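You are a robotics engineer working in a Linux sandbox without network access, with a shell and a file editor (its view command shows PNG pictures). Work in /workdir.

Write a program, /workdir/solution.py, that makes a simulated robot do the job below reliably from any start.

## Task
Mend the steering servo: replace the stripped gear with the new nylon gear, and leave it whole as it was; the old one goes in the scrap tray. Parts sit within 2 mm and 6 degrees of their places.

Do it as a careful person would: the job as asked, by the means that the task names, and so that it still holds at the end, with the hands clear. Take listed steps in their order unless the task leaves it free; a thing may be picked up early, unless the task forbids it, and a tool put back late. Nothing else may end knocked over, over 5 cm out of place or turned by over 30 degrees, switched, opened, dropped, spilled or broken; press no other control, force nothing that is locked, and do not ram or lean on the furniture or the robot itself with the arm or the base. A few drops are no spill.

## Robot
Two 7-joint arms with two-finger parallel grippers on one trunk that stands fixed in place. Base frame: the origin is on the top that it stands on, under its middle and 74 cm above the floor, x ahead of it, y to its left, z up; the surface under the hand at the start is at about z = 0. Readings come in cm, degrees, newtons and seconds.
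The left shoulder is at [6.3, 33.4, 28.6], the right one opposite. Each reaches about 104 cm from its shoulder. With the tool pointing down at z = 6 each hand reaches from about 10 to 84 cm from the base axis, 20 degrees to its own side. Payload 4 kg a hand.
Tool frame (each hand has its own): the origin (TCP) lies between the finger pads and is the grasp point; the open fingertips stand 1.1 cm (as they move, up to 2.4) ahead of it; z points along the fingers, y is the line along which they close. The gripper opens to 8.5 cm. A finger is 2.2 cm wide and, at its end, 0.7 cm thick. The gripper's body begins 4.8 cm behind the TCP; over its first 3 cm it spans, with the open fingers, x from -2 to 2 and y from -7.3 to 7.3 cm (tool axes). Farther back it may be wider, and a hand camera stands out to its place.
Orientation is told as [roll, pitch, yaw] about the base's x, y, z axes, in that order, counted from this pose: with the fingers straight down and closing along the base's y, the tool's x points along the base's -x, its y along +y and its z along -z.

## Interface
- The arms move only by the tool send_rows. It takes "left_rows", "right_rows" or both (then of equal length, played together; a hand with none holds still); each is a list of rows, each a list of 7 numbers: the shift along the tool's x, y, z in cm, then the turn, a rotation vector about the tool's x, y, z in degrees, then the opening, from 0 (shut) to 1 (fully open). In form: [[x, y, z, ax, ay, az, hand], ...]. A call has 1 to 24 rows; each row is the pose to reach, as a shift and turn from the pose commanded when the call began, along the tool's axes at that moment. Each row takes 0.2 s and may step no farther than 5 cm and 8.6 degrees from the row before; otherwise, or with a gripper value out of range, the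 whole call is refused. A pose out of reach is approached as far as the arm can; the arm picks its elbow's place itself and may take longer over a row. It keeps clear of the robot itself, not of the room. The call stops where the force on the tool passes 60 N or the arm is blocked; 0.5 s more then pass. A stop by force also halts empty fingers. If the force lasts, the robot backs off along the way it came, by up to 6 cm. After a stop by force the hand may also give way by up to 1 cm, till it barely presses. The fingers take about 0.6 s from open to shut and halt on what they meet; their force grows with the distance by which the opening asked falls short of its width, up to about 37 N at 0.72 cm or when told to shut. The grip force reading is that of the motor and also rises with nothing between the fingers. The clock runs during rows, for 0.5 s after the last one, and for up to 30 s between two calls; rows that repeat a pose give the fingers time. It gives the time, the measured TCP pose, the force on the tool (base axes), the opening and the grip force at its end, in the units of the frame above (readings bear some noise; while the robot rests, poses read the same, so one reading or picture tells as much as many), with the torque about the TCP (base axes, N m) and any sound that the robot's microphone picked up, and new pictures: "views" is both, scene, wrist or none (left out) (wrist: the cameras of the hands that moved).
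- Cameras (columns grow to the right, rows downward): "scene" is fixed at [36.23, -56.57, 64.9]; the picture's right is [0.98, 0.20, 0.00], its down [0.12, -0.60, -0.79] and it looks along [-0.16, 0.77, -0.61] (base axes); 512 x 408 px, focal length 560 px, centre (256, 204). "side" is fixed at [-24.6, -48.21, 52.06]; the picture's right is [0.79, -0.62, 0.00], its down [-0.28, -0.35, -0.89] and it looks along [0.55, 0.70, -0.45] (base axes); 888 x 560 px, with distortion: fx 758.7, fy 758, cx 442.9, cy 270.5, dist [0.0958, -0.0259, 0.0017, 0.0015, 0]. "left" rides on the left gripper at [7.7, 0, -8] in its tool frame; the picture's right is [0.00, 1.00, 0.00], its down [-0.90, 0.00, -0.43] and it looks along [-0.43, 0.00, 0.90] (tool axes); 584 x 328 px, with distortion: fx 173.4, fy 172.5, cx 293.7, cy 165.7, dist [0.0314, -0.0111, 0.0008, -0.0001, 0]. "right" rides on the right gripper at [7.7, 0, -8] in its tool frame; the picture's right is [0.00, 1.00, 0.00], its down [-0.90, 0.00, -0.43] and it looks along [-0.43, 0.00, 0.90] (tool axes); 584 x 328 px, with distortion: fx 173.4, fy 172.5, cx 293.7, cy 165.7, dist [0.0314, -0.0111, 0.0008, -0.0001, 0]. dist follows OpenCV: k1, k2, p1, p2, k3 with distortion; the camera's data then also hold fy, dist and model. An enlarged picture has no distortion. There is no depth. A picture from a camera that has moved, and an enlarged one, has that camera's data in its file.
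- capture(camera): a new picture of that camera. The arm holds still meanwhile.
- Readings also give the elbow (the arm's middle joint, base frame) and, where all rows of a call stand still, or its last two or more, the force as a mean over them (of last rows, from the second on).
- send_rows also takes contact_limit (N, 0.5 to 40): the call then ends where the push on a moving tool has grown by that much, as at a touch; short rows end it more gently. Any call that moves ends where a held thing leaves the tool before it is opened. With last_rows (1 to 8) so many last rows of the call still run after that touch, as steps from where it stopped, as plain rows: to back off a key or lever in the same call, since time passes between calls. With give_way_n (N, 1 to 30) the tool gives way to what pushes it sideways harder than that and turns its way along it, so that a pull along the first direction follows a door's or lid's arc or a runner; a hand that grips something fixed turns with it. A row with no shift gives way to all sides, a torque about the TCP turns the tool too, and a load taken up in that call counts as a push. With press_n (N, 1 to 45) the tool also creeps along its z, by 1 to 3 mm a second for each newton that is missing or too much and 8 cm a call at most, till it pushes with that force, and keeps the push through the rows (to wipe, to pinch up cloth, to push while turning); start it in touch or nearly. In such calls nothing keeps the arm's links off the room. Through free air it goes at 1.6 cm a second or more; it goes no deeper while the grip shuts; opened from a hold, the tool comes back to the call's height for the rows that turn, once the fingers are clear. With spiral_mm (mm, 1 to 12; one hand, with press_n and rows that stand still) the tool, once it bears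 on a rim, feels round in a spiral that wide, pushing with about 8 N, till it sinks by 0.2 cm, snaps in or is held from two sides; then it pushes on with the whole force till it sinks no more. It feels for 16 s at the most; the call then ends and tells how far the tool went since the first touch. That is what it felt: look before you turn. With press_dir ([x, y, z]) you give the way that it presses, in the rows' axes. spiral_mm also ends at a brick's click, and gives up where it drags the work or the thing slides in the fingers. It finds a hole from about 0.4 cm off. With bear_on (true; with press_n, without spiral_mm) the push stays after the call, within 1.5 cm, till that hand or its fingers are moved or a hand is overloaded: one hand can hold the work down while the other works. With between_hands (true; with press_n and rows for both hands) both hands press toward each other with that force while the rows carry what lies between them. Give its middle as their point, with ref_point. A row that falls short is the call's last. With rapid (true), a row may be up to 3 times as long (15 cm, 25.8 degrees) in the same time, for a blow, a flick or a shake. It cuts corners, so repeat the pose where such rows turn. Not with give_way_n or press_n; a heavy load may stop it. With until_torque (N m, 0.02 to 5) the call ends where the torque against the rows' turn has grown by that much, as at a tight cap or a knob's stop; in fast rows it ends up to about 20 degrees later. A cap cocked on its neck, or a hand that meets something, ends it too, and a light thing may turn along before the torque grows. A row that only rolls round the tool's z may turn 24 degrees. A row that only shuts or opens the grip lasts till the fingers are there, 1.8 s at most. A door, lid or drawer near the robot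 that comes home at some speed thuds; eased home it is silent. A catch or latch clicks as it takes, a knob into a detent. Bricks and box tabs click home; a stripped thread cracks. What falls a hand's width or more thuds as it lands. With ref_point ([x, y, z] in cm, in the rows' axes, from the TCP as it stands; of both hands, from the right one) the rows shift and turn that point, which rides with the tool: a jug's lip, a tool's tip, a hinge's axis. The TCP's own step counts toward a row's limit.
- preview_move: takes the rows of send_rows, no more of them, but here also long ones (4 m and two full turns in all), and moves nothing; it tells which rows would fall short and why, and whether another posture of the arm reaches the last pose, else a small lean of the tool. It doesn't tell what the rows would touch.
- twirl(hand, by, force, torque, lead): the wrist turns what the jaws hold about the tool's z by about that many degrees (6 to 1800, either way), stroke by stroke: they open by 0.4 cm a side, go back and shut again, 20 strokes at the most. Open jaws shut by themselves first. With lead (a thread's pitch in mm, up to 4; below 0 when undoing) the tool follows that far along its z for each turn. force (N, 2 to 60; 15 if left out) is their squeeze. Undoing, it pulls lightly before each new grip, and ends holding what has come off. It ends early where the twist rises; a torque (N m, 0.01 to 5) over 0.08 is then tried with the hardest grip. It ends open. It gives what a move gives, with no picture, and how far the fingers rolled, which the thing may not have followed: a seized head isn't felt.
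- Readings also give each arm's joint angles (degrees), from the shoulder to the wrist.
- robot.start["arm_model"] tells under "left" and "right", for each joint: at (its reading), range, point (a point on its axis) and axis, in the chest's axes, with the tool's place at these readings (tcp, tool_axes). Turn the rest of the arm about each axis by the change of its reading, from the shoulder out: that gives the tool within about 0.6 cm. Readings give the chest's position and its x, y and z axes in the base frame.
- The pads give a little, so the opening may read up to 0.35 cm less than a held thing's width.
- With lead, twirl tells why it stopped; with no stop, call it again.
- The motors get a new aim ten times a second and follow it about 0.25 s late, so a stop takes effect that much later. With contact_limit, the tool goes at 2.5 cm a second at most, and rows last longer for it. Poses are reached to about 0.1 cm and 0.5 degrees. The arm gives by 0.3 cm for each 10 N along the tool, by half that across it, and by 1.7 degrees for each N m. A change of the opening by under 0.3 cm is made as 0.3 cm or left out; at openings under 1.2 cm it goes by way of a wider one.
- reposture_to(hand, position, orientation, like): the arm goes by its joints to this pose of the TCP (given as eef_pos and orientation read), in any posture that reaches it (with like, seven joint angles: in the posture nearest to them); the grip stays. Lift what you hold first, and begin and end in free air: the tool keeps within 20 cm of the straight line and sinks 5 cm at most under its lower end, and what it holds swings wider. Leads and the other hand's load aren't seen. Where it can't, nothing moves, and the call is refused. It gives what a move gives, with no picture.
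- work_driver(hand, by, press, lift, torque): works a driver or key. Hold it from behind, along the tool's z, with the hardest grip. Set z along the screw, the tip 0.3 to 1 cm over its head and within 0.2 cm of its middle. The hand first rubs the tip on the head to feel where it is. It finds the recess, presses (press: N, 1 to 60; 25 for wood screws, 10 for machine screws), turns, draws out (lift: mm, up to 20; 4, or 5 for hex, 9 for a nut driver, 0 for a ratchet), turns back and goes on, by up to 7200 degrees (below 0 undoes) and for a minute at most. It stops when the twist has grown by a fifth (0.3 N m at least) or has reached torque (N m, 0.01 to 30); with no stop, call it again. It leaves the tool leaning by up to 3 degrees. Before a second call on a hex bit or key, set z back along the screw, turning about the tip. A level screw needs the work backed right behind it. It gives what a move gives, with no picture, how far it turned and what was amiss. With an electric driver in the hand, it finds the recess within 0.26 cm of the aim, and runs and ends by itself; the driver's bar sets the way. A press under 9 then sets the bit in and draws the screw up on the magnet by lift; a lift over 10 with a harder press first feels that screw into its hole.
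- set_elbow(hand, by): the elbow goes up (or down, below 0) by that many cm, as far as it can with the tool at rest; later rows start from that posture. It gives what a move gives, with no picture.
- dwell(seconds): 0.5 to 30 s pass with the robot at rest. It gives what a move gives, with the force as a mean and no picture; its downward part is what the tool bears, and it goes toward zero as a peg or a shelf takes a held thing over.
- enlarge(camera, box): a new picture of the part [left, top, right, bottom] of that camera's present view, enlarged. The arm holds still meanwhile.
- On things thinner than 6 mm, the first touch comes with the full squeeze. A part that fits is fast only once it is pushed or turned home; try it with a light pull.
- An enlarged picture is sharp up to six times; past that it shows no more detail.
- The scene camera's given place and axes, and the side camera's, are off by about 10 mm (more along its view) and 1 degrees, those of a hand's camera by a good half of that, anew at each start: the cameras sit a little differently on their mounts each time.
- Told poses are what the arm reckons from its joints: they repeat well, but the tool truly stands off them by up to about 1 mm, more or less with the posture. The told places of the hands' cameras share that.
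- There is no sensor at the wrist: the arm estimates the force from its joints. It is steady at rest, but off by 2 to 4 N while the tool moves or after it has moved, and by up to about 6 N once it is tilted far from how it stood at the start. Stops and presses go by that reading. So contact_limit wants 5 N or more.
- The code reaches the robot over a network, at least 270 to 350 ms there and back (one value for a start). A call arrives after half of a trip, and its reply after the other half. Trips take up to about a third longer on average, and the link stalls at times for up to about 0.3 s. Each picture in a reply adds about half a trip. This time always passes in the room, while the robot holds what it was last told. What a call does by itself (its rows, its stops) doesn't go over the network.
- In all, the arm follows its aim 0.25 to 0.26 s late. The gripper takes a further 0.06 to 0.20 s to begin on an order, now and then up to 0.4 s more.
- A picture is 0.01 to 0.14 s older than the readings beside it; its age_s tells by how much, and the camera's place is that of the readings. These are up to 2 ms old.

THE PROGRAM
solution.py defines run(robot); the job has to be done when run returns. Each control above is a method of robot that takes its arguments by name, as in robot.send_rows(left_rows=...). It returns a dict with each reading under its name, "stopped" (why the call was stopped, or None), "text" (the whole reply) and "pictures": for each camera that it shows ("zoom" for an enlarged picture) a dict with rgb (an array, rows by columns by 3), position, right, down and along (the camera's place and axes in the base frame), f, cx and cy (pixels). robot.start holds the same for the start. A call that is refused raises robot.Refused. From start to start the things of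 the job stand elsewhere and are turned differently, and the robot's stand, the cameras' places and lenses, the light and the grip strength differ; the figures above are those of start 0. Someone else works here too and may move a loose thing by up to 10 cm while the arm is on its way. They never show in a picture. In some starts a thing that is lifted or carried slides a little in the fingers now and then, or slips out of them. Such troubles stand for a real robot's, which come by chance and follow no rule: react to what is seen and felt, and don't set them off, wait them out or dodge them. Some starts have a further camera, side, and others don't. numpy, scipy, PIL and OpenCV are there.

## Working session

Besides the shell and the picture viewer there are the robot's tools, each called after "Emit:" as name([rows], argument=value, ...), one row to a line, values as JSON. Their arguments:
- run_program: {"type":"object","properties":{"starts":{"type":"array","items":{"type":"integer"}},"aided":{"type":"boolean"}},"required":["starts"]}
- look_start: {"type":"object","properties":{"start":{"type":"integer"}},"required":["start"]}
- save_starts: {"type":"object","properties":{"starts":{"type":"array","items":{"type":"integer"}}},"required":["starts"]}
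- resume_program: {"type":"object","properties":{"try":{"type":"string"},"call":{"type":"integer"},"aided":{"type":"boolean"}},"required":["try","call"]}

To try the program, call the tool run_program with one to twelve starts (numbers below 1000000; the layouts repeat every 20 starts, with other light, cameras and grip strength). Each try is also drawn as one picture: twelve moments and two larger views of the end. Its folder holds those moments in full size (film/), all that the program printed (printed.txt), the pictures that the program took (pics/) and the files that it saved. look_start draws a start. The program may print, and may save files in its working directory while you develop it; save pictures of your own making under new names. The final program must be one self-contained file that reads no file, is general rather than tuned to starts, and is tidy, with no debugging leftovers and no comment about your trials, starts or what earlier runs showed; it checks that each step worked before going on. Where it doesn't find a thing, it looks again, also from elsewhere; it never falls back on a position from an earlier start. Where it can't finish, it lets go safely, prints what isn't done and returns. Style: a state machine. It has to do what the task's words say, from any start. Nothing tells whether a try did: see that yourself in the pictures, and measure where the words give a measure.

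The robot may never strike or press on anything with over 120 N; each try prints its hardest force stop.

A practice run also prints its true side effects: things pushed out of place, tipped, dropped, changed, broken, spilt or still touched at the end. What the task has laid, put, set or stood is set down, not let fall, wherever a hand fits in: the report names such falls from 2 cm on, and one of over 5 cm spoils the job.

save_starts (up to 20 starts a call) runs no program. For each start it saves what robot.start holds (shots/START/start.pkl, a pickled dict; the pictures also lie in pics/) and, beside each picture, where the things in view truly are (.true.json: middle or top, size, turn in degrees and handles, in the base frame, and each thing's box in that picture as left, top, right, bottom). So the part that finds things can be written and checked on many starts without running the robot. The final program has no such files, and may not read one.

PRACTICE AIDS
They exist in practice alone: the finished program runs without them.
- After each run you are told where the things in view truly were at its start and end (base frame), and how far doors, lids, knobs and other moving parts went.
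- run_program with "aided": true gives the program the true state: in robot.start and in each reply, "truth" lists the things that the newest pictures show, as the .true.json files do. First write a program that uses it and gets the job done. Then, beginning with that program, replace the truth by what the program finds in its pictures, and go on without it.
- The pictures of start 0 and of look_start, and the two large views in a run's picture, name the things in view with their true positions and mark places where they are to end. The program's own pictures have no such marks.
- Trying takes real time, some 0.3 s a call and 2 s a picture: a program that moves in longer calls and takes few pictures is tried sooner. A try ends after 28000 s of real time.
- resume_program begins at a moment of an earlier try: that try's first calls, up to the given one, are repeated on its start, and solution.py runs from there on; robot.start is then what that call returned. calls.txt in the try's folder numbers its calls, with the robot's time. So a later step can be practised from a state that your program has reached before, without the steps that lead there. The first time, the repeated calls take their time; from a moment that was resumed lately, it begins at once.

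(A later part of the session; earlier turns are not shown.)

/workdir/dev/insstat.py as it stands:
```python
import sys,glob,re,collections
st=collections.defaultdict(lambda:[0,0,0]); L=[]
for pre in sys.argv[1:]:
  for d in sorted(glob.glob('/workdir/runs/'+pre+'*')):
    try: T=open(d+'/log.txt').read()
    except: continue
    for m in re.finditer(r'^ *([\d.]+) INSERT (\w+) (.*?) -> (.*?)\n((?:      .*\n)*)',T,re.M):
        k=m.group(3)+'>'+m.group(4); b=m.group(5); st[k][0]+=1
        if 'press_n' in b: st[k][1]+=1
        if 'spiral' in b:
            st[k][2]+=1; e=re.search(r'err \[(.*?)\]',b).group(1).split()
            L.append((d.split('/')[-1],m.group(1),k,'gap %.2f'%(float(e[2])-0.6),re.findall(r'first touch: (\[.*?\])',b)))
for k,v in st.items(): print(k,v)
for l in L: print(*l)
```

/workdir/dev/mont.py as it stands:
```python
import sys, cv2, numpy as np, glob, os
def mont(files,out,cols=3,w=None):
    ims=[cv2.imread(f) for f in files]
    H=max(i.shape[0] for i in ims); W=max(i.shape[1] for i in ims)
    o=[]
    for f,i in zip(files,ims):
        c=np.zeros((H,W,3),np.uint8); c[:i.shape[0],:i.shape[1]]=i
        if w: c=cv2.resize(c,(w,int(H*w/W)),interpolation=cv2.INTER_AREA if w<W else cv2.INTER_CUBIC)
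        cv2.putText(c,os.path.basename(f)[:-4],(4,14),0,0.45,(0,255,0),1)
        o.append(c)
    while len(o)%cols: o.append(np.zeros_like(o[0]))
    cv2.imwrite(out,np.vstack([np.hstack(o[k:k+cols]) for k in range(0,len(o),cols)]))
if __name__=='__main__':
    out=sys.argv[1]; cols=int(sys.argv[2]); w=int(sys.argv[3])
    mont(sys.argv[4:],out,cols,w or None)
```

```bash
cd /workdir && cat src/60_machine.py
```

```text
# ---------------------------------------------------------------------------
# The job
# ---------------------------------------------------------------------------

LOOK_HEIGHT = 20.0
OVERVIEW_HEIGHT = 28.0
REST_HEIGHT = 45.0
SEATED = 0.28               # a part that stops less than this short of its seat is in it
MOST_TAPS = 8
SNAP_FORCES = (26, 32, 38)
HEAVY = 5.5                 # more load than this is no loose part
MOST_SETBACKS = 25
MOST_STATES = 320


class State(Enum):
    SURVEY = auto()         # find the board, and move the other hand out of the way
    CHOOSE = auto()         # decide what comes next
    SEARCH = auto()         # find a thing whose place is not known
    CALIBRATE = auto()      # learn how the camera sits on the working hand
    PLAN = auto()           # choose the grasp and the place to go
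    SWAP = auto()           # let the other hand take over the work
    APPROACH = auto()       # go over the part and measure it
    GRASP = auto()          # take it and draw it free
    CARRY = auto()          # bring it over its place and measure that
    ALIGN = auto()          # hold it just over its place and measure it again
    LAY = auto()            # lower it till it lies on the board or in the tray
    INSERT = auto()         # or lower it onto its pin, again and again where it is caught
    FEEL = auto()           # feel for its seat under a light push
    VERIFY = auto()         # see that it is seated, before it is let go
    SNAP = auto()           # press the cover till it snaps home
    STRAIGHTEN = auto()     # turn the tray back, if it has crept round
    RELEASE = auto()        # let go, and see that it is where it should be
    INSPECT = auto()        # look over the finished work
    RECOVER = auto()        # get clear after a setback
    ABANDON = auto()        # set down what is in the hand
    WITHDRAW = auto()       # take the hand away
    REPORT = auto()
    DONE = auto()


AFTER_SETBACK = {State.SURVEY: State.WITHDRAW, State.RECOVER: State.CHOOSE,
                 State.ABANDON: State.WITHDRAW, State.WITHDRAW: State.REPORT}


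class Stuck(Exception):
    """The job cannot go on."""


class Repair:
    def __init__(self, robot):
        self.robot = robot
        self.bench = Bench()
        self.hand, self.other = Hand(robot, "right"), Hand(robot, "left")
        self.part = self.host = self.way = None     # what goes where (no host: the board), and how
        self.handled = set()
        self.swaps = 0                              # since a part was last moved

    def run(self):
        state, setbacks, count = State.SURVEY, 0, 0
        while state is not State.DONE:
            count += 1
            try:
                if state is State.CHOOSE and (setbacks > MOST_SETBACKS or count > MOST_STATES):
                    raise Stuck("too many attempts")
                state = getattr(self, state.name.lower())()
            except (Setback, self.robot.Refused) as setback:
                print(f"{state.name}: {setback}")
                setbacks += 1
                state = AFTER_SETBACK.get(state, State.RECOVER)
            except Stuck as reason:
                print(f"{state.name}: {reason}")
                state = State.ABANDON

    # -- the states

    def survey(self):
        pictures = self.robot.start["pictures"]
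        views = [View(pictures[name]) for name in ("right", "left", "scene", "side") if name in pictures]
        self.bench.board = next(filter(None, map(find_board, views)), None)
        for azimuth in (50, 30, 70):
            if not self.bench.board:
                point = at_height(self.hand.shoulder + 42 * heading(azimuth), REST_HEIGHT)
                self.hand.travel(Pose.of(point, azimuth - 120), REST_HEIGHT)
                self.bench.board = find_board(self.hand.look())
        if not self.bench.board:
            raise Stuck("the repair board is nowhere to be seen")
        self.rest(self.other)
        return State.CHOOSE

    def choose(self):
        if self.bench.servo.pose and not self.hand.calibrated:
            return State.CALIBRATE
        if self.bench.lost():
            return State.SEARCH
        if not self.holding():
            self.part, self.host = self.bench.next_step()
        return State.PLAN if self.part else State.INSPECT

    def search(self):
        bench, thing = self.bench, self.bench.lost()[0]
        if thing.last_seen is not None and self.find_at(thing, thing.last_seen):
            return State.CHOOSE
        model, tried = bench.appearance(thing), []
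        stations = (4, -3, None), (14, -6, 70), (-10, -4, -70), (18, -8, -70), (0, -8, 70), (-18, -6, 0)
        for x, y, twist in stations:
            self.stand(bench.board.out((x, y, 0)), OVERVIEW_HEIGHT, twist)
            view = self.hand.look()
            bench.board = find_board(view) or bench.board
            bench.leaflet = max(bench.leaflet, find_leaflet(view, bench.board))
            places = []
            for strength, point in spots(view, bench.board, model, BOARD_TOP + 0.6 * model.height):
                tries = sum(norm(point - other) < 2.5 for other in tried)
                places.append((-strength * bench.promise(thing, view, point) / (1 + tries), point))
            for _, point in cheapest(places)[:3]:
                if self.find_at(thing, point):
                    return State.CHOOSE
                tried.append(point)
        raise Stuck(f"the {thing.name} is nowhere to be seen")

    def calibrate(self):
        bench, hand, servo = self.bench, self.hand, self.bench.servo
        model, cover = bench.appearance(servo), bench.solids(servo.middle, [servo, *bench.seated()])
        views, sightings, misfit = [], [], 0.0
        first = np.copysign(110, hand.roll)
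        for count, twist in enumerate(np.linspace(first, -first, 5)):
            self.stand(servo.pose.pos, TRAVEL_HEIGHT + 6 * (count % 2), twist)
            views.append(hand.look(servo.middle, model.radius + 2))
            for view in views:
                view.pose = view.told @ hand.mount
            sightings = list(filter(None, (sight(model, view, servo.pose, cover) for view in views)))
            if sightings:
                hand.mount, pose, misfit = solve_mount(sightings)
                servo.put(pose)
        if len(sightings) < 4 or misfit > 0.15:
            hand.mount = Pose()
            servo.lose()
            raise Setback(f"the views of the {hand.side} camera do not agree")
        hand.calibrated = True
        return State.CHOOSE

    def plan(self):
        bench, held = self.bench, self.holding()
        hosts = [self.host]
        if held and self.part is bench.output:
            hosts.append(bench.peg)
        if held or self.swaps or self.host is bench.peg or bench.tipped(self.part):
            hosts.append(None)
        for host in dict.fromkeys(hosts):
            hands = [self.hand] if host is self.host else [self.hand, self.other]
            self.way = bench.plan(self.hand, self.part, host, hands)
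            if self.way:
                self.host = host
                return State.CARRY if held else State.APPROACH
        if held or self.swaps > 2:
            raise Stuck(f"there is no way to move the {self.part.name}")
        return State.SWAP

    def swap(self):
        self.rest(self.hand)
        self.hand, self.other = self.other, self.hand
        self.hand.barred = []
        self.swaps += 1
        if self.swaps == 2 and self.part.host not in (self.bench.servo, self.bench.peg):
            self.part.lose()
        return State.CHOOSE

    def approach(self):
        hand, part = self.hand, self.part
        planned = part.pose
        self.go(self.grasp_pose(), TRAVEL_HEIGHT)
        hand.jaws(part.clear_opening(self.way.width))
        self.measure_with_host(part)
        if not differ(part.pose, planned) and self.grasp_pose().pos[2] < TRAVEL_HEIGHT - 7:
            hand.move(self.grasp_pose().shifted(4 * UP))
            self.measure(part)
        return State.CHOOSE if differ(part.pose, planned) else State.GRASP

    def grasp(self):
        hand, part = self.hand, self.part
        goal, width = self.grasp_pose(), self.way.width
        hand.move(goal.shifted(2.5 * UP), 1.0)
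        if hand.sink(2.5, 0.3) and hand.pose.pos[2] > goal.pos[2] + 0.15:
            hand.barred.append(goal)
            raise Setback(f"the fingers met something on their way to the {part.name}")
        hand.jaws(width - SQUEEZE)
        self.handled.add(part)
        if abs(hand.opening - width) > 0.25:
            part.lose()
            raise Setback(f"the fingers did not close on the {part.name}")
        if part is self.bench.tray:
            return State.STRAIGHTEN
        pose, host = part.pose, part.host
        part.put(pose, hand)
        if host and part.handling.snaps and not self.comes_free():
            part.put(pose, host)
            raise Setback(f"the {part.name} does not come free")
        hand.rise(goal.pos[2] + part.handling.entry + 0.4, 0.25)
        hand.rise(TRAVEL_HEIGHT, 1.5)
        return State.CARRY

    def carry(self):
        planned = self.berth_pose()
        self.keep_hold()
        radius = self.part.model.radius
        hanging = radius if max(self.part.pose.tilt, planned.tilt) > 45 else 0.0
        self.go(self.set_pose() @ Pose((radius - 1.2, 0, 0)), TRAVEL_HEIGHT + hanging)
        self.keep_hold()
        if self.host:
            self.measure(self.host)
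        self.measure(self.part)
        if not self.host:
            self.see_room(planned)
        moved = differ(self.berth_pose(), planned, 1.5, 8.0)
        slid = differ(self.part.place.inverse(), self.way.grasp, 0.5, 5.0)
        return State.CHOOSE if moved or slid else State.ALIGN

    def align(self):
        hand, part, bench = self.hand, self.part, self.bench
        entries = {bench.servo: part.handling.entry, bench.peg: PEG_ENTRY}
        hover = (entries.get(self.host, 2.4) + 0.6 - self.way.lift) * UP
        planned = self.set_pose()
        hand.move(planned.shifted(hover), 1.5)
        self.keep_hold()
        self.measure(part)
        if differ(self.set_pose(), planned):
            raise Setback(f"the {part.name} slid in the fingers")
        hand.move(self.set_pose().shifted(hover), 0.3)
        hand.sounds = ""
        return State.INSERT if self.host in entries else State.LAY

    def lay(self):
        hand, lift = self.hand, self.way.lift
        rocks = bool(self.host) and self.host.pose.tilt > 3
        down = hand.sink(self.gap() - 0.4, 0.2) or rocks or hand.sink(0.4 if lift else 2.4, 0.12) or lift
        self.keep_hold()
        if not down or self.gap() > 0.8:
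            raise Setback(f"the {self.part.name} did not come to rest in its place")
        return State.RELEASE

    def insert(self):
        hand, goal, misses = self.hand, self.set_pose(), []
        for _ in range(MOST_TAPS):
            if misses:
                hand.move(goal.shifted(likeliest_offset(misses) + (self.gap() + 0.45) * UP), 0.15)
            hand.sink(self.gap() + (0.0 if self.way.lift else 0.6), 0.12)
            self.keep_hold()
            if self.gap() < SEATED:
                return State.VERIFY
            misses.append(at_height(hand.pose.pos - goal.pos, 0))
        return State.FEEL

    def feel(self):
        hand = self.hand
        hand.press(8)
        for _ in range(2):
            if self.gap() > SEATED - 0.1:
                hand.press(10, spiral_mm=3)
                hand.press(8, at_height(self.set_pose().pos - hand.pose.pos, 0))
        hand.ease_off()
        self.keep_hold()
        return State.VERIFY

    def verify(self):
        part = self.part
        if "snap" in self.hand.sounds:
            return State.RELEASE
        if self.gap() > SEATED:
            raise Setback(f"the {part.name} stopped {self.gap():.1f} cm short of its seat")
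        self.measure(part)
        if differ(part.pose, self.berth_pose().shifted(self.way.lift * UP), angle=10.0):
            raise Setback(f"the {part.name} came down beside its seat")
        return State.SNAP if part.handling.snaps and self.host is self.bench.servo else State.RELEASE

    def snap(self):
        for force in SNAP_FORCES:
            if "snap" not in self.hand.sounds:
                self.hand.press(force)
        self.hand.ease_off()
        if "snap" not in self.hand.sounds and self.comes_free():
            raise Setback(f"the {self.part.name} did not snap home")
        return State.RELEASE

    def straighten(self):
        hand, tray = self.hand, self.bench.tray
        goal = hand.aim.swung(self.bench.tray_turn() * tray.pose.axis, tray.pose.pos)
        hand.rise(hand.aim.pos[2] + tray.handling.entry, 0.2)
        hand.move(goal.shifted(tray.handling.entry * UP), 0.2)
        hand.move(goal.shifted(0.2 * UP), 0.2)
        return State.RELEASE

    def release(self):
        hand, part = self.hand, self.part
        part.put(self.berth_pose(), self.host)
        hand.jaws(part.clear_opening(self.way.width))
        hand.rise(hand.aim.pos[2] + 2.5, 0.6)
        hand.rise(TRAVEL_HEIGHT)
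        self.measure_with_host(part)
        if self.host and part.host is not self.host:
            raise Setback(f"the {part.name} is not where it should be")
        self.swaps, hand.barred = 0, []
        return State.CHOOSE

    def inspect(self):
        bench = self.bench
        self.hand.jaws(FULL_OPENING)
        for things in ((bench.tray, bench.stripped), (bench.servo, bench.cover, bench.horn)):
            self.stand(things[0].pose.pos, TRAVEL_HEIGHT + 2)
            for thing in things:
                self.measure(thing)
        return State.CHOOSE if bench.next_step()[0] else State.WITHDRAW

    def recover(self):
        hand = self.hand
        if not self.holding():
            hand.jaws(max(hand.asked, hand.opening + JAW_PLAY * (hand.opening > hand.asked + 0.3)))
        hand.aim = hand.pose
        hand.rise(TRAVEL_HEIGHT, 0.5)
        return State.CHOOSE

    def abandon(self):
        hand = self.hand
        if self.holding():
            self.host, self.way = None, self.bench.plan(hand, self.part, None, [hand])
            if self.way:
                self.go(self.set_pose(), TRAVEL_HEIGHT)
        return State.WITHDRAW

    def withdraw(self):
        hand = self.hand
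        if self.holding():
            hand.sink(hand.aim.pos[2], 0.2)
            self.part.lose()
            hand.jaws(hand.opening + JAW_PLAY)
        hand.rise(OVERVIEW_HEIGHT, 2.0)
        return State.REPORT

    def report(self):
        undone = [f"the {part.name} is not in the {host.name}" for part, host in self.bench.ends()
                  if part.host is not host]
        print("Not done: " + "; ".join(undone) if undone else "The servo is mended.")
        return State.DONE

    # -- moving

    def grasp_pose(self):
        return self.part.pose @ self.way.grasp

    def berth_pose(self):
        return self.host.pose.upright @ self.way.berth if self.host else self.way.berth

    def set_pose(self):
        return self.berth_pose().shifted(self.way.lift * UP) @ self.part.place.inverse()

    def gap(self):
        """How far the part in the hand is above its place."""
        return self.hand.pose.pos[2] - self.set_pose().pos[2]

    def go(self, pose, height):
        """Brings the hand over the pose, to that height."""
        goal = Pose(at_height(pose.pos, height), pose.rot)
        try:
            self.hand.travel(goal, max(self.hand.aim.pos[2], height))
        except Shortfall:
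            self.hand.barred.append(pose)
            raise

    def stand(self, point, height, twist=None):
        """Brings the hand over the point, or as near as it can get, for a look."""
        hand, options = self.hand, []
        twist = np.clip(hand.roll, -170, 170) if twist is None else twist
        points = hand_points(FULL_OPENING)
        for offset in (vec(0, 0, 0), *(7 * heading(np.arange(0, 360, 60)))):
            place = at_height(point + offset, height)
            for roll in (twist, *range(-120, 121, 30)):
                pose = Pose.of(place, bearing(place - hand.shoulder) + roll - 180)
                cost = hand.strain(pose) + self.bench.crowding(pose.out(points), [self.part])
                options.append((cost + norm(offset) / 4 + abs(roll - twist) / 60, pose))
        for _, pose in cheapest(options):
            if hand.reaches(pose, hand.aim.pos[2]):
                self.go(pose, height)
                return True
        return False

    def rest(self, hand):
        """Lifts the hand and swings it away from the board, clear of the wall."""
        board, options = self.bench.board, []
        hand.rise(LOOK_HEIGHT)
        twist, points = np.clip(hand.roll, -120, 120), hand_points(FULL_OPENING)
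        for azimuth in range(-75, 76, 15):
            place = at_height(hand.shoulder + 25 * heading(azimuth), REST_HEIGHT)
            pose = Pose.of(place, azimuth + twist - 180)
            room = [self.bench.room(step.out(points)) for step in hand.route(pose, 5.0, 20.0)]
            if min(room) > min(room[0], 4.0) - 1.0 and room[-1] > 3.0:
                options.append((-Block(BOARD_HALF, 0, 100).distance(board.into(place)), pose))
        for _, pose in cheapest(options):
            if hand.reaches(pose, REST_HEIGHT):
                return hand.move(pose)

    def holding(self):
        """Whether the part is in the hand; one that has left it is lost."""
        hand, part = self.hand, self.part
        if part and part.host is hand and hand.opening < hand.asked + SQUEEZE - 0.4:
            part.lose()
        return bool(part) and part.host is hand

    def keep_hold(self):
        if not self.holding():
            raise Setback(f"the {self.part.name} left the fingers")

    def comes_free(self):
        """Pulls at the part; one that is fast to the servo is lowered again."""
        hand, start = self.hand, self.hand.aim
        hand.sounds = ""
        hand.rise(start.pos[2] + 1.25, 0.25)
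        if "pop" in hand.sounds or hand.load < HEAVY:
            return True
        hand.move(start, 0.25)
        return False

    # -- looking

    def fit(self, thing, view, guesses, radius):
        """Fits the thing to the view and notes its place; says whether it was there."""
        bench = self.bench
        model = bench.appearance(thing)
        cover = bench.solids(guesses[0].pos, [thing, *(bench.seated() if thing is bench.servo else ())])
        flat = thing in (bench.servo, bench.peg) and self.hand.calibrated
        view = view.yellow_outline() if thing is bench.tray else view
        fit = locate(model, view, guesses, radius, FLAT if flat else FREE, cover)
        if thing is bench.tray and fit.pose:
            guess = bench.propped(view, fit.pose.out(model.height * UP), fit.pose.yaw)
            propped = locate(model, view, [guess], 0.6, PROPPED, cover)
            close = propped.pose and propped.pose.angle_to(fit.pose) < 8
            fit = propped if close and propped.share > 0.7 * fit.share else fit
        if fit.share < SURE_FIT or fit.pinning < PINNED * (1 if thing.pose else 2):
            return False
        if thing in bench.parts:
            return self.note_part(thing, view, thing.steadied(fit.pose), cover)
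        bench.settle(thing, fit.pose)
        return True

    def note_part(self, part, view, pose, cover):
        """Notes a part's place, sharpened by what it lies on; says whether it was that part."""
        bench, model = self.bench, part.model
        if bench.mistaken(part, view, pose, cover):
            return False
        if part.host is self.hand:
            part.put(pose, self.hand)
            return True
        level = bench.level(part, pose)
        if level is not None:
            middle = pose.out(part.handling.grip.height * UP)
            upright = view.slid(pose.swung(-pose.lean, middle), middle, level)
            pose = refine(model.detail, view, upright, FLAT, FINE_STAGES, cover).pose
        elif pose.tilt > TIPPED:
            middle = pose.out(model.middle)
            hover = min(model.bottom(pose) - vec(*bench.supports(middle)), key=abs)
            pose = view.slid(pose, middle, pose.pos[2] - hover) if abs(hover) < 0.45 else pose
        bench.settle(part, pose)
        if part.host is bench.servo and part not in self.handled and model.round:
            part.home = Pose.of(part.handling.seat, part.place.yaw)
            bench.nylon.home = bench.stripped.home
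        return True

    def measure(self, thing):
        """Looks closely at a thing, where it is believed to be."""
        pose, middle = thing.pose, thing.middle
        view = self.hand.look(middle, thing.model.radius + 1.0)
        if thing is not self.bench.tray and self.fit(thing, view, [pose], 0.6):
            return
        if thing.host is self.hand:
            axes, grip = self.hand.pose.rot, pose.out(thing.handling.grip.height * UP)
            guesses = [pose.swung(axes @ vec(roll, pitch, 0), grip)
                       for roll in range(-24, 25, 8) for pitch in range(-40, 41, 8)]
            if not self.fit(thing, view, guesses, 1.5) and self.host in (self.bench.servo, self.bench.peg):
                self.host = None
                raise Setback(f"the {thing.name} cannot be made out in the fingers")
        elif not self.fit(thing, view, self.bench.lying(thing, view, middle), 2.0):
            thing.lose()
            raise Setback(f"the {thing.name} is not where it was")

    def measure_with_host(self, part):
        """Measures a part, after what it sits in; the peg cannot be seen under its gear."""
        if part.host and part.host is not self.bench.peg:
            self.measure(part.host)
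        self.measure(part)

    def find_at(self, thing, point):
        if not self.stand(point, LOOK_HEIGHT):
            return False
        view = self.hand.look(point, thing.model.radius + 3.0)
        return self.fit(thing, view, self.bench.lying(thing, view, point), 2.5)

    def see_room(self, berth):
        """Makes sure that nothing has come to lie where the part is to be set down."""
        bench, step = self.bench, 0.2
        spot, half = self.part.model.footprint(berth)
        view = self.hand.look(spot.pos, self.part.model.radius + 2.0)
        points = spot.out(grid(*(np.arange(-h, h, step) for h in half + 0.5), 0.0))
        shown = view.shows(points, bench.solids(spot.pos))
        taken = np.uint8(shown & ~bluish(view.colours(points)))
        if cv2.erode(taken, np.ones((3, 3)), borderValue=0).sum() * step ** 2 > 0.6:
            bench.spoilt_spots.append(spot.pos)
            raise Setback("the spot on the board is not free")


def likeliest_offset(misses):
    """Where a seat is most likely to be, given the offsets at which a part has missed it."""
    steps = np.linspace(-0.3, 0.3, 41)
    offsets = grid(steps, steps, 0.0).reshape(-1, 3)
    odds = np.exp(-0.5 * (norm(offsets) / 0.09) ** 2)
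    for miss in misses:
        odds *= 1 - 0.8 * np.exp(-0.5 * (norm(offsets - miss) / 0.05) ** 2)
    return offsets[odds.argmax()]


def differ(pose, other, distance=0.4, angle=4.0):
    return norm(pose.pos - other.pos) > distance or pose.angle_to(other) > angle


def run(robot):
    Repair(robot).run()
```

```bash
cd /workdir && cat dev/show.sh; cat runs/031_start147/printed.txt; ls runs/031_start147 | head -30; cat dev/debug.py
```

```text
#!/bin/bash
# show.sh RUN [from] [to]: compact log
f=/workdir/runs/$1/log.txt; [ -f $f ] || f=/workdir/runs/$1/printed.txt
sed -e 's/"stopped in row \([0-9]*\) (\(.*\) hand): the force on the tool changed.*got"/touch r\1/' -e "s/{'contact_limit': \(.*\)} at/cl\1 at/" -e 's/ ([0-9.]*s)$//' -e 's/^   */ /' $f | awk -v a=${2:-0} -v b=${3:-99999} '{ if ($2 ~ /^[A-Z]+$/ && $1+0==$1) t=$1; if (t>=a && t<=b) print }' | cut -c1-220
CARRY: something slipped out of the right hand
GRASP: the fingers met something on their way to the output gear
GRASP: the fingers met something on their way to the output gear
GRASP: the fingers met something on their way to the output gear
GRASP: the fingers met something on their way to the output gear
The servo is mended.
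L001.jpg
L001.pkl
L002.jpg
L002.pkl
L003.jpg
L003.pkl
L004.jpg
L004.pkl
L005.jpg
L005.pkl
L006.jpg
L006.pkl
L007.jpg
L007.pkl
L008.jpg
L008.pkl
L009.jpg
L009.pkl
L010.jpg
L010.pkl
L011.jpg
L011.pkl
L012.jpg
L012.pkl
L013.jpg
L013.pkl
L014.jpg
L014.pkl
L015.jpg
L015.pkl


# ---- development hooks (not part of the final program)
import time as _time, pickle as _pickle
np.set_printoptions(precision=2, suppress=True, linewidth=200)
_N = [0]; _J = [None]; _WATCH = ('repair board', 'scrap tray')
def _p(pose): return 'None' if pose is None else '%s yaw %.1f tilt %.1f' % (pose.pos, pose.yaw, pose.tilt)
def _draw(model, pose, view, cover, text):
    im = view.rgb.copy()
    if pose is not None:
        p, d, idx = model.detail.seen(pose, view, cover); m = Match(model.detail, pose, view, 0.04, 0.015, cover)
        ok = set(m.index[np.abs(m.errors(pose)) < 1.2]) if len(m.index) else set()
        if len(p):
            px, n = view.normals(pose.out(p), d @ pose.rot.T)
            for q, nn, i in zip(px, n, idx):
                t = vec(nn[1], -nn[0]) * 1.2
                cv2.line(im, tuple(((q - t) * 16).astype(int)), tuple(((q + t) * 16).astype(int)), (0, 255, 0) if i in ok else (255, 0, 255), 1, cv2.LINE_AA, 4)
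    cv2.putText(im, text, (4, 320), 0, 0.5, (255, 255, 0), 1)
    return im
_locate = locate
def locate(model, view, guesses, radius, slack, cover=()):
    t = _time.process_time(); fit = _locate(model, view, guesses, radius, slack, cover); share, pose = fit.share, fit.pose; _N[0] += 1
    print('      L%03d n=%d share %.2f %s (%.1fs)' % (_N[0], len(guesses), share, _p(pose), _time.process_time() - t))
    cv2.imwrite('L%03d.jpg' % _N[0], _draw(model, pose, view, cover, '%.2f' % share)[..., ::-1])
    pl = lambda p: (p.pos, p.rot)
    bl = lambda c: [(pl(f), [(b.round, b.half, b.centre) for b in bs]) for f, bs in c]
    b = _J[0].bench
    _pickle.dump(dict(rgb=cv2.imencode('.png', view.rgb)[1], f=view.f, centre=view.centre, pose=pl(view.pose), told=pl(view.told), vcover=bl(view.cover), guesses=[pl(g) for g in guesses], radius=radius, slack=slack, cover=bl(cover), share=share, result=pose and pl(pose),
                      name=next((t.name for t in b.things if t.model is model), 'servo'), seated=[p.name for p in b.seated()], held=_J[0].part.name if _J[0].part and _J[0].part.host is _J[0].hand else None), open('L%03d.pkl' % _N[0], 'wb'))
    return fit
_solve = solve_mount
def solve_mount(s):
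    r = _solve(s); print('      mount', r[0].pos, turn_vector(r[0].rot), _p(r[1]), 'misfit %.3f' % r[2]); return r
_send = Hand.send
def _dsend(self, poses, **o):
    r = _send(self, poses, **o); t = self.reading['text']
    extra = [l for l in t.split('\n') if not l.startswith(('t:', 'left_', 'right_', 'chest')) and 'joints allow' not in l and 'stops so far' not in l]
    F = self.read('contact_force')
    if extra or o or norm(F) > 5 or not r:
        print('      send', o or '', 'at', self.pose.pos, 'err', self.pose.pos - poses[-1].pos, 'F', F, 'w', self.opening, extra or '')
    return r
Hand.send = _dsend
_reaches = Hand.reaches
def _dreach(self, goal, h):
    n = len(self.barred); r = _reaches(self, goal, h)
    if len(self.barred) > n: print('      unreachable', _p(goal))
    return r
Hand.reaches = _dreach
def _wrap_state(name):
    f = getattr(Repair, name)
    def g(self):
        _J[0] = self; t = _time.process_time()
        if name != 'choose': print('%6.1f %s %s %s -> %s' % (self.hand.reading['t'], name.upper(), self.hand.side, self.bench.lost()[0].name if name == 'search' else self.part and self.part.name, self.host and self.host.name))
        if 'truth' in self.robot.start and name in ('recover', 'abandon'):
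            print('      TRUE', *['%s %s %s %s;' % (x['name'], x['centre'], x.get('yaw'), x.get('tilt')) for x in self.robot.capture(camera='scene')['truth'] if 'centre' in x and x['name'] not in _WATCH])
        r = f(self)
        if name == 'search': print('      leaflet', vec(*self.bench.leaflet))
        if name == 'survey': print('      board', _p(self.bench.board), 'rest', _p(self.other.pose))
        if name == 'plan' and self.way: print('      grasp', _p(self.grasp_pose()), 'berth', _p(self.berth_pose()), 'goal', _p(self.berth_pose() @ self.way.grasp), 'lift', self.way.lift, '(%.1fs)' % (_time.process_time() - t))
        return r
    setattr(Repair, name, g)
for _s in State:
    if _s is not State.DONE: _wrap_state(_s.name.lower())
_fit = Repair.fit
def _dfit(self, thing, view, guesses, radius):
    r = _fit(self, thing, view, guesses, radius)
    if r and thing.host: print('         %s in %s: %s' % (thing.name, getattr(thing.host, 'name', 'hand'), _p(thing.place)), thing.place.lean if thing.host is self.hand else '')
    return r
Repair.fit = _dfit
_LOG = open('log.txt', 'w'); _stdprint = print
def print(*a):
    _stdprint(*a, file=_LOG, flush=True)
    if not str(a[0]).startswith(' ') and not str(a[0])[0].isdigit(): _stdprint(*a)
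```

```bash
cd /workdir && cat runs/031_start155/printed.txt; python dev/insstat.py 031 2>&1 | tail -60
```

```text
VERIFY: the gear cover stopped 0.4 cm short of its seat
VERIFY: the gear cover stopped 0.3 cm short of its seat
The servo is mended.
output gear>peg [11, 0, 0]
nylon gear>servo [12, 0, 0]
output gear>servo [12, 0, 0]
gear cover>servo [14, 0, 0]
servo horn>servo [12, 0, 0]
```

```bash
cd /workdir && dev/show.sh 031_start147 90 330 | head -150
```

```text
 91.1 CARRY right servo horn -> None
 L023 n=1 share 0.87 [22.75 25.85 11.29] yaw -79.5 tilt 2.5
 servo horn in hand: [-0.02 -0.05 -2.71] yaw 140.4 tilt 2.7 [ 2.68  0.03 -0.  ]
 93.1 ALIGN right servo horn -> None
 L024 n=1 share 0.87 [22.74 25.66  4.11] yaw -80.0 tilt 0.2
 servo horn in hand: [-0.07 -0.02 -2.75] yaw 140.5 tilt 2.8 [ 2.78  0.1  -0.  ]
 98.5 LAY right servo horn -> None
 send cl6.0 at [22.6  25.6   4.22] err [-0.02 -0.02 -0.02] F [1.2 0.4 4.1] w 2.56 
 send cl6.0 at [22.64 25.65  3.79] err [0.02 0.03 1.95] F [ 0.9 -0.1  5.4] w 2.56 [touch r9]
 104.9 RELEASE right servo horn -> None
 L025 n=1 share 0.91 [22.7  25.77  1.1 ] yaw -80.1 tilt 0.2
 110.2 PLAN right gear cover -> None
 grasp [32.22 18.25  7.98] yaw -90.6 tilt 0.0 berth [33.5   2.04  1.1 ] yaw -100.0 tilt 0.0 goal [33.5   2.04  3.9 ] yaw -100.0 tilt 0.0 lift 0.0
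 110.2 APPROACH right gear cover -> None
 L026 n=1 share 0.76 [32.19 18.03  1.1 ] yaw -90.6 tilt 0.0
 L027 n=1 share 0.81 [32.18 18.19  5.12] yaw -90.7 tilt 1.2
 gear cover in servo: [-0.2   0.    4.08] yaw 0.0 tilt 0.0 
 119.1 GRASP right gear cover -> None
 send cl6.0 at [32.16 18.2   7.99] err [-0.03 -0.03  0.02] F [ 0.2 -1.2  2.9] w 4.6 
 send  at [32.17 18.18  9.24] err [-0.02 -0.05  0.02] F [0.7 0.7 0.3] w 3.48 ['heard: pop']
 133.7 CARRY right gear cover -> None
 L028 n=1 share 0.86 [32.97 -0.96 11.17] yaw -100.1 tilt 0.3
 gear cover in hand: [ 0.05 -0.01 -2.91] yaw -0.1 tilt 0.5 [-0.24 -0.42  0.  ]
 137.6 ALIGN right gear cover -> None
 L029 n=1 share 0.84 [33.39  2.05  4.13] yaw -100.2 tilt 0.2
 gear cover in hand: [ 0.04 -0.06 -2.86] yaw -0.1 tilt 0.6 [-0.3  -0.52  0.  ]
 142.8 LAY right gear cover -> None
 send cl6.0 at [33.52  2.02  4.3 ] err [-0.02 -0.01 -0.03] F [ 0.  -0.8  1.9] w 3.48 
 send cl6.0 at [33.54  2.03  3.88] err [0.   0.   1.95] F [ 0.6 -1.3  4. ] w 3.48 [touch r8]
 149.0 RELEASE right gear cover -> None
 L030 n=1 share 0.91 [33.57  2.06  1.12] yaw -100.3 tilt 0.2
 154.0 PLAN right output gear -> peg
 grasp [32.17 15.93  8.57] yaw -90.6 tilt 0.0 berth [26.99 -4.38  1.6 ] yaw -100.0 tilt 0.0 goal [26.92 -4.77  4.67] yaw -100.0 tilt 0.0 lift 0.0
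 154.0 APPROACH right output gear -> peg
 L031 n=1 share 0.65 [32.11 17.95  1.1 ] yaw -90.3 tilt 0.0
 L032 n=1 share 0.85 [32.08 16.25  5.54] yaw -86.9 tilt 0.1
 output gear in servo: [ 1.72 -0.02  4.4 ] yaw 3.5 tilt 0.0 
 159.5 GRASP right output gear -> peg
 send cl6.0 at [32.08 15.8   8.56] err [-0.01 -0.03 -0.01] F [-1.5  0.1  4.1] w 3.4 
 170.9 CARRY right output gear -> peg
CARRY: something slipped out of the right hand
 172.9 RECOVER right output gear -> peg
 172.9 SEARCH right output gear -> peg
 L033 n=47 share 0.13 [27.68 -3.67  1.04] yaw 9.1 tilt 3.9
 L034 n=47 share 0.44 [27.59  2.65  1.61] yaw 143.8 tilt 65.2
 leaflet [14.21  0.05]
 184.3 PLAN right stripped gear -> scrap tray
 grasp [32.11 17.55  8.11] yaw -90.3 tilt 0.0 berth [22.21  4.33  1.81] yaw -20.0 tilt 0.0 goal [22.59  4.19  4.42] yaw -20.0 tilt 0.0 lift 0.0
 184.3 APPROACH right stripped gear -> scrap tray
 L035 n=1 share 0.67 [32.12 17.92  1.1 ] yaw -90.6 tilt 0.0
 L036 n=1 share 0.63 [32.13 17.92  5.43] yaw -76.8 tilt 0.2
 stripped gear in servo: [-0.03  0.    4.4 ] yaw 13.7 tilt 0.0 
 193.3 PLAN right stripped gear -> scrap tray
 grasp [32.12 17.55  8.11] yaw -90.6 tilt 0.0 berth [22.21  4.33  1.81] yaw -6.3 tilt 0.0 goal [22.59  4.19  4.42] yaw -20.0 tilt 0.0 lift 0.0
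 193.3 APPROACH right stripped gear -> scrap tray
 L037 n=1 share 0.67 [32.14 17.91  1.1 ] yaw -90.3 tilt 0.0
 L038 n=1 share 0.65 [32.12 17.93  5.44] yaw -76.8 tilt 0.2
 stripped gear in servo: [-0.04 -0.02  4.4 ] yaw 13.5 tilt 0.0 
 199.5 GRASP right stripped gear -> scrap tray
 send cl6.0 at [32.17 17.6   8.1 ] err [ 0.05  0.06 -0.01] F [ 1.1 -0.8  3.1] w 3.4 
 211.3 CARRY right stripped gear -> scrap tray
 L039 n=60 share 0.91 [22.24  4.31  1.1 ] yaw 65.4 tilt 0.4
 L040 n=1 share 0.91 [22.25  4.31  1.1 ] yaw 65.4 tilt 0.3
 L041 n=1 share 0.74 [22.25  4.34 11.39] yaw -8.0 tilt 0.6
 stripped gear in hand: [-0.25 -0.02 -2.62] yaw 12.4 tilt 0.5 [ 0.5   0.11 -0.  ]
 215.7 ALIGN right stripped gear -> scrap tray
 L042 n=1 share 0.77 [22.29  4.34  4.86] yaw -7.1 tilt 0.4
 stripped gear in hand: [-0.21  0.04 -2.6 ] yaw 12.3 tilt 0.6 [ 0.6   0.17 -0.  ]
 222.1 LAY right stripped gear -> scrap tray
 send cl6.0 at [22.45  4.2   4.88] err [ 0.01 -0.   -0.01] F [-0.5 -2.3  0.5] w 2.28 
 send cl6.0 at [22.47  4.25  4.07] err [0.03 0.05 1.58] F [ 0.2 -2.1  3.2] w 2.28 [touch r11]
 228.8 RELEASE right stripped gear -> scrap tray
 L043 n=60 share 0.89 [22.28  4.34  1.08] yaw 65.9 tilt 1.4
 L044 n=1 share 0.90 [22.28  4.32  1.08] yaw 65.6 tilt 0.3
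 L045 n=1 share 0.72 [22.23  4.34  1.45] yaw -6.5 tilt 0.6
 stripped gear in scrap tray: [ 0.02 -0.09  0.02] yaw -72.3 tilt 0.3 
 233.8 PLAN right nylon gear -> servo
 grasp [ 26.43 -12.59   3.71] yaw -48.0 tilt 0.0 berth [32.14 17.91  5.5 ] yaw -46.8 tilt 0.0 goal [32.14 17.51  8.11] yaw -90.3 tilt 0.0 lift 0.0
 233.8 APPROACH right nylon gear -> servo
 L046 n=1 share 0.89 [ 26.17 -12.27   1.14] yaw -4.4 tilt 0.3
 L047 n=1 share 0.95 [ 26.18 -12.32   1.1 ] yaw -4.5 tilt 0.3
 243.2 GRASP right nylon gear -> servo
 send cl6.0 at [ 26.48 -12.63   3.69] err [ 0.03 -0.   -0.02] F [-0.7  0.9  2. ] w 3.44 
 254.7 CARRY right nylon gear -> servo
 L048 n=1 share 0.66 [32.16 17.91  1.1 ] yaw -90.4 tilt 0.0
 L049 n=1 share 0.77 [32.25 18.   11.41] yaw -46.6 tilt 3.8
 nylon gear in hand: [-0.44  0.05 -2.62] yaw 43.7 tilt 3.8 [ 3.79  0.25 -0.  ]
 259.4 ALIGN right nylon gear -> servo
 L050 n=1 share 0.82 [32.19 17.92  7.86] yaw -47.0 tilt 0.3
 nylon gear in hand: [-0.45  0.07 -2.55] yaw 43.7 tilt 3.8 [ 3.76  0.44 -0.  ]
 264.4 INSERT right nylon gear -> servo
 send cl6.0 at [32.24 17.48  8.03] err [0.   0.02 0.6 ] F [ 0.  -0.9  1.7] w 2.28 [touch r4]
 271.0 VERIFY right nylon gear -> servo
 L051 n=1 share 0.75 [32.16 17.91  5.47] yaw -47.0 tilt 0.1
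 nylon gear in hand: [-0.44  0.07 -2.55] yaw 43.8 tilt 3.6 [ 3.61  0.25 -0.  ]
 271.0 RELEASE right nylon gear -> servo
 L052 n=1 share 0.70 [32.15 17.92  1.1 ] yaw -90.5 tilt 0.0
 L053 n=1 share 0.85 [32.16 17.95  5.5 ] yaw -47.0 tilt 0.1
 nylon gear in servo: [-0.03  0.01  4.4 ] yaw 43.5 tilt 0.0 
 276.7 PLAN right output gear -> servo
 grasp [28.53  4.33  4.18] yaw -138.7 tilt 15.3 berth [37.19 -7.73  1.1 ] yaw 70.2 tilt 0.0 goal [36.1  -6.81  3.77] yaw 140.0 tilt 57.5 lift 0.0
 276.7 APPROACH right output gear -> None
 L054 n=1 share 0.61 [27.57  2.61  1.58] yaw 143.9 tilt 65.1
 L055 n=1 share 0.61 [27.56  2.64  1.66] yaw 143.9 tilt 65.3
 286.5 GRASP right output gear -> None
 send cl6.0 at [28.62  4.4   5.91] err [0.03 0.07 1.72] F [ 1.1 -2.2  4.3] w 3.36 [touch r5]
GRASP: the fingers met something on their way to the output gear
 290.5 RECOVER right output gear -> None
 295.0 PLAN right output gear -> servo
 grasp [27.93  3.77  4.18] yaw -137.8 tilt 15.3 berth [38.23 -8.6   1.59] yaw -108.9 tilt 57.0 goal [37.77 -8.22  4.13] yaw -40.0 tilt 14.5 lift 0.0
 295.0 APPROACH right output gear -> None
 L056 n=1 share 0.56 [27.56  2.62  1.51] yaw 144.0 tilt 65.1
 L057 n=1 share 0.61 [27.55  2.66  1.61] yaw 143.9 tilt 65.1
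 303.0 GRASP right output gear -> None
 send cl6.0 at [27.8   3.73  6.03] err [-0.07 -0.06  1.85] F [-0.3 -3.1  3. ] w 3.36 [touch r4]
GRASP: the fingers met something on their way to the output gear
 306.9 RECOVER right output gear -> None
 311.2 PLAN right output gear -> servo
 grasp [28.07  3.98  4.29] yaw -135.8 tilt 24.8 berth [38.23 -8.6   1.59] yaw -109.2 tilt 57.0 goal [37.58 -8.06  4.28] yaw -40.0 tilt 28.3 lift 0.0
 311.2 APPROACH right output gear -> None
 L058 n=1 share 0.47 [27.6   2.63  1.57] yaw 143.7 tilt 65.3
 L059 n=1 share 0.51 [27.56  2.64  1.58] yaw 143.9 tilt 65.2
 319.2 GRASP right output gear -> None
 send cl6.0 at [28.24  3.99  5.78] err [0.18 0.04 1.49] F [ 0.4 -2.1  2.5] w 3.36 [touch r6]
GRASP: the fingers met something on their way to the output gear
 324.3 RECOVER right output gear -> None
 328.7 PLAN right output gear -> servo
 grasp [28.37  4.16  4.08] yaw 41.8 tilt 13.6 berth [36.96 -6.4   1.59] yaw 30.6 tilt 57.0 goal [37.17 -7.62  4.12] yaw -80.0 tilt 7.4 lift 0.0
 328.7 APPROACH right output gear -> None
 L060 n=1 share 0.41 [27.06  2.22  1.69] yaw 144.9 tilt 71.6
 L061 n=47 share 0.57 [29.08  4.37  2.89] yaw -41.7 tilt 114.4
```

```bash
cd /workdir && grep -n "VERIFY\|INSERT\|FEEL" runs/031_start155/log.txt
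```

```text
91: 170.0 INSERT right output gear -> peg
93: 174.6 VERIFY right output gear -> peg
156: 259.3 INSERT right nylon gear -> servo
158: 263.1 VERIFY right nylon gear -> servo
187: 300.4 INSERT right output gear -> servo
189: 305.3 VERIFY right output gear -> servo
210: 338.1 INSERT right gear cover -> servo
219: 376.4 FEEL right gear cover -> servo
226: 403.0 VERIFY right gear cover -> servo
227:VERIFY: the gear cover stopped 0.4 cm short of its seat
238: 412.7 INSERT right gear cover -> servo
247: 450.2 FEEL right gear cover -> servo
254: 485.7 VERIFY right gear cover -> servo
255:VERIFY: the gear cover stopped 0.3 cm short of its seat
266: 495.6 INSERT right gear cover -> servo
269: 509.1 VERIFY right gear cover -> servo
293: 545.6 INSERT right servo horn -> servo
295: 550.0 VERIFY right servo horn -> servo
```

```bash
cd /workdir && dev/show.sh 031_start147 328 420 | head -70; python dev/mont.py /tmp/m.png 3 500 runs/031_start147/L034.jpg runs/031_start147/L054.jpg runs/031_start147/L055.jpg runs/031_start147/L058.jpg runs/031_start147/L060.jpg runs/031_start147/L061.jpg
```

```text
 328.7 PLAN right output gear -> servo
 grasp [28.37  4.16  4.08] yaw 41.8 tilt 13.6 berth [36.96 -6.4   1.59] yaw 30.6 tilt 57.0 goal [37.17 -7.62  4.12] yaw -80.0 tilt 7.4 lift 0.0
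 328.7 APPROACH right output gear -> None
 L060 n=1 share 0.41 [27.06  2.22  1.69] yaw 144.9 tilt 71.6
 L061 n=47 share 0.57 [29.08  4.37  2.89] yaw -41.7 tilt 114.4
 338.7 PLAN right output gear -> servo
 grasp [28.01  3.88  4.29] yaw 43.9 tilt 24.9 berth [ 33.53 -10.35   1.59] yaw 155.5 tilt 57.0 goal [ 34.14 -10.57   3.31] yaw -20.0 tilt 37.1 lift 0.6
 338.7 APPROACH right output gear -> None
 L062 n=1 share 0.66 [29.11  4.32  2.87] yaw -121.6 tilt 115.4
 L063 n=1 share 0.64 [29.14  4.32  2.8 ] yaw -118.6 tilt 115.1
 349.3 GRASP right output gear -> None
 send cl6.0 at [27.94  3.83  5.63] err [ 0.   -0.01  1.35] F [ 0.4 -3.1  2.9] w 3.36 [touch r6]
GRASP: the fingers met something on their way to the output gear
 353.6 RECOVER right output gear -> None
 358.1 PLAN right output gear -> servo
 grasp [27.83  3.59  4.18] yaw 42.3 tilt 15.2 berth [36.96 -6.4   1.59] yaw -81.6 tilt 57.0 goal [36.89 -5.98  3.46] yaw 100.0 tilt 51.9 lift 0.3
 358.1 APPROACH right output gear -> None
 L064 n=1 share 0.62 [29.03  4.35  2.96] yaw -116.3 tilt 115.5
 L065 n=1 share 0.62 [29.13  4.33  2.86] yaw -111.5 tilt 115.5
 366.9 GRASP right output gear -> None
 send cl6.0 at [27.9   3.57  4.21] err [-0.01 -0.01  0.  ] F [ 1.2 -2.8  2.1] w 3.36 
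 378.0 CARRY right output gear -> None
 send  at [36.94 -6.1  15.13] err [ 0.03 -0.09 -0.01] F [-2.7 -3.9  2.1] w 2.24 
 L066 n=1 share 0.62 [37.05 -6.56 13.19] yaw -86.1 tilt 56.5
 output gear in hand: [ 1.23 -0.03 -1.57] yaw -174.9 tilt 108.5 [   2.61 -108.44    0.  ]
 390.9 PLAN right output gear -> None
 grasp [36.94 -6.1  15.13] yaw 100.0 tilt 52.0 berth [36.94 -6.29  2.88] yaw -76.8 tilt 115.0 goal [37.14 -7.68  4.3 ] yaw 98.8 tilt 6.5 lift 0.0
 390.9 CARRY right output gear -> None
 L067 n=1 share 0.59 [37.04 -6.33 13.72] yaw -76.0 tilt 114.9
 output gear in hand: [ 1.23 -0.1  -1.57] yaw -173.8 tilt 108.3 [   0.2  -108.28    0.  ]
 395.4 ALIGN right output gear -> None
 L068 n=1 share 0.61 [36.9  -6.32  5.87] yaw -75.7 tilt 115.1
 output gear in hand: [ 1.25 -0.14 -1.54] yaw -172.8 tilt 108.5 [   0.38 -108.45    0.  ]
 400.7 LAY right output gear -> None
 send cl6.0 at [37.2  -7.72  4.71] err [ 0.03 -0.01  0.04] F [-1.1 -0.4  1.6] w 2.24 
 send cl6.0 at [37.24 -7.72  4.22] err [ 0.07 -0.01  1.95] F [-0.3 -0.2  2.9] w 2.24 [touch r7]
 406.6 RELEASE right output gear -> None
 L069 n=1 share 0.64 [36.81 -6.46  3.06] yaw -80.9 tilt 116.2
 411.6 PLAN right output gear -> servo
 grasp [37.17 -8.15  4.01] yaw 102.3 tilt 21.0 berth [36.96 -6.4   1.59] yaw -73.1 tilt 57.0 goal [36.95 -6.36  3.7 ] yaw 100.0 tilt 38.2 lift 0.0
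 411.6 APPROACH right output gear -> None
 L070 n=1 share 0.67 [36.76 -6.38  2.87] yaw -74.7 tilt 116.2
```

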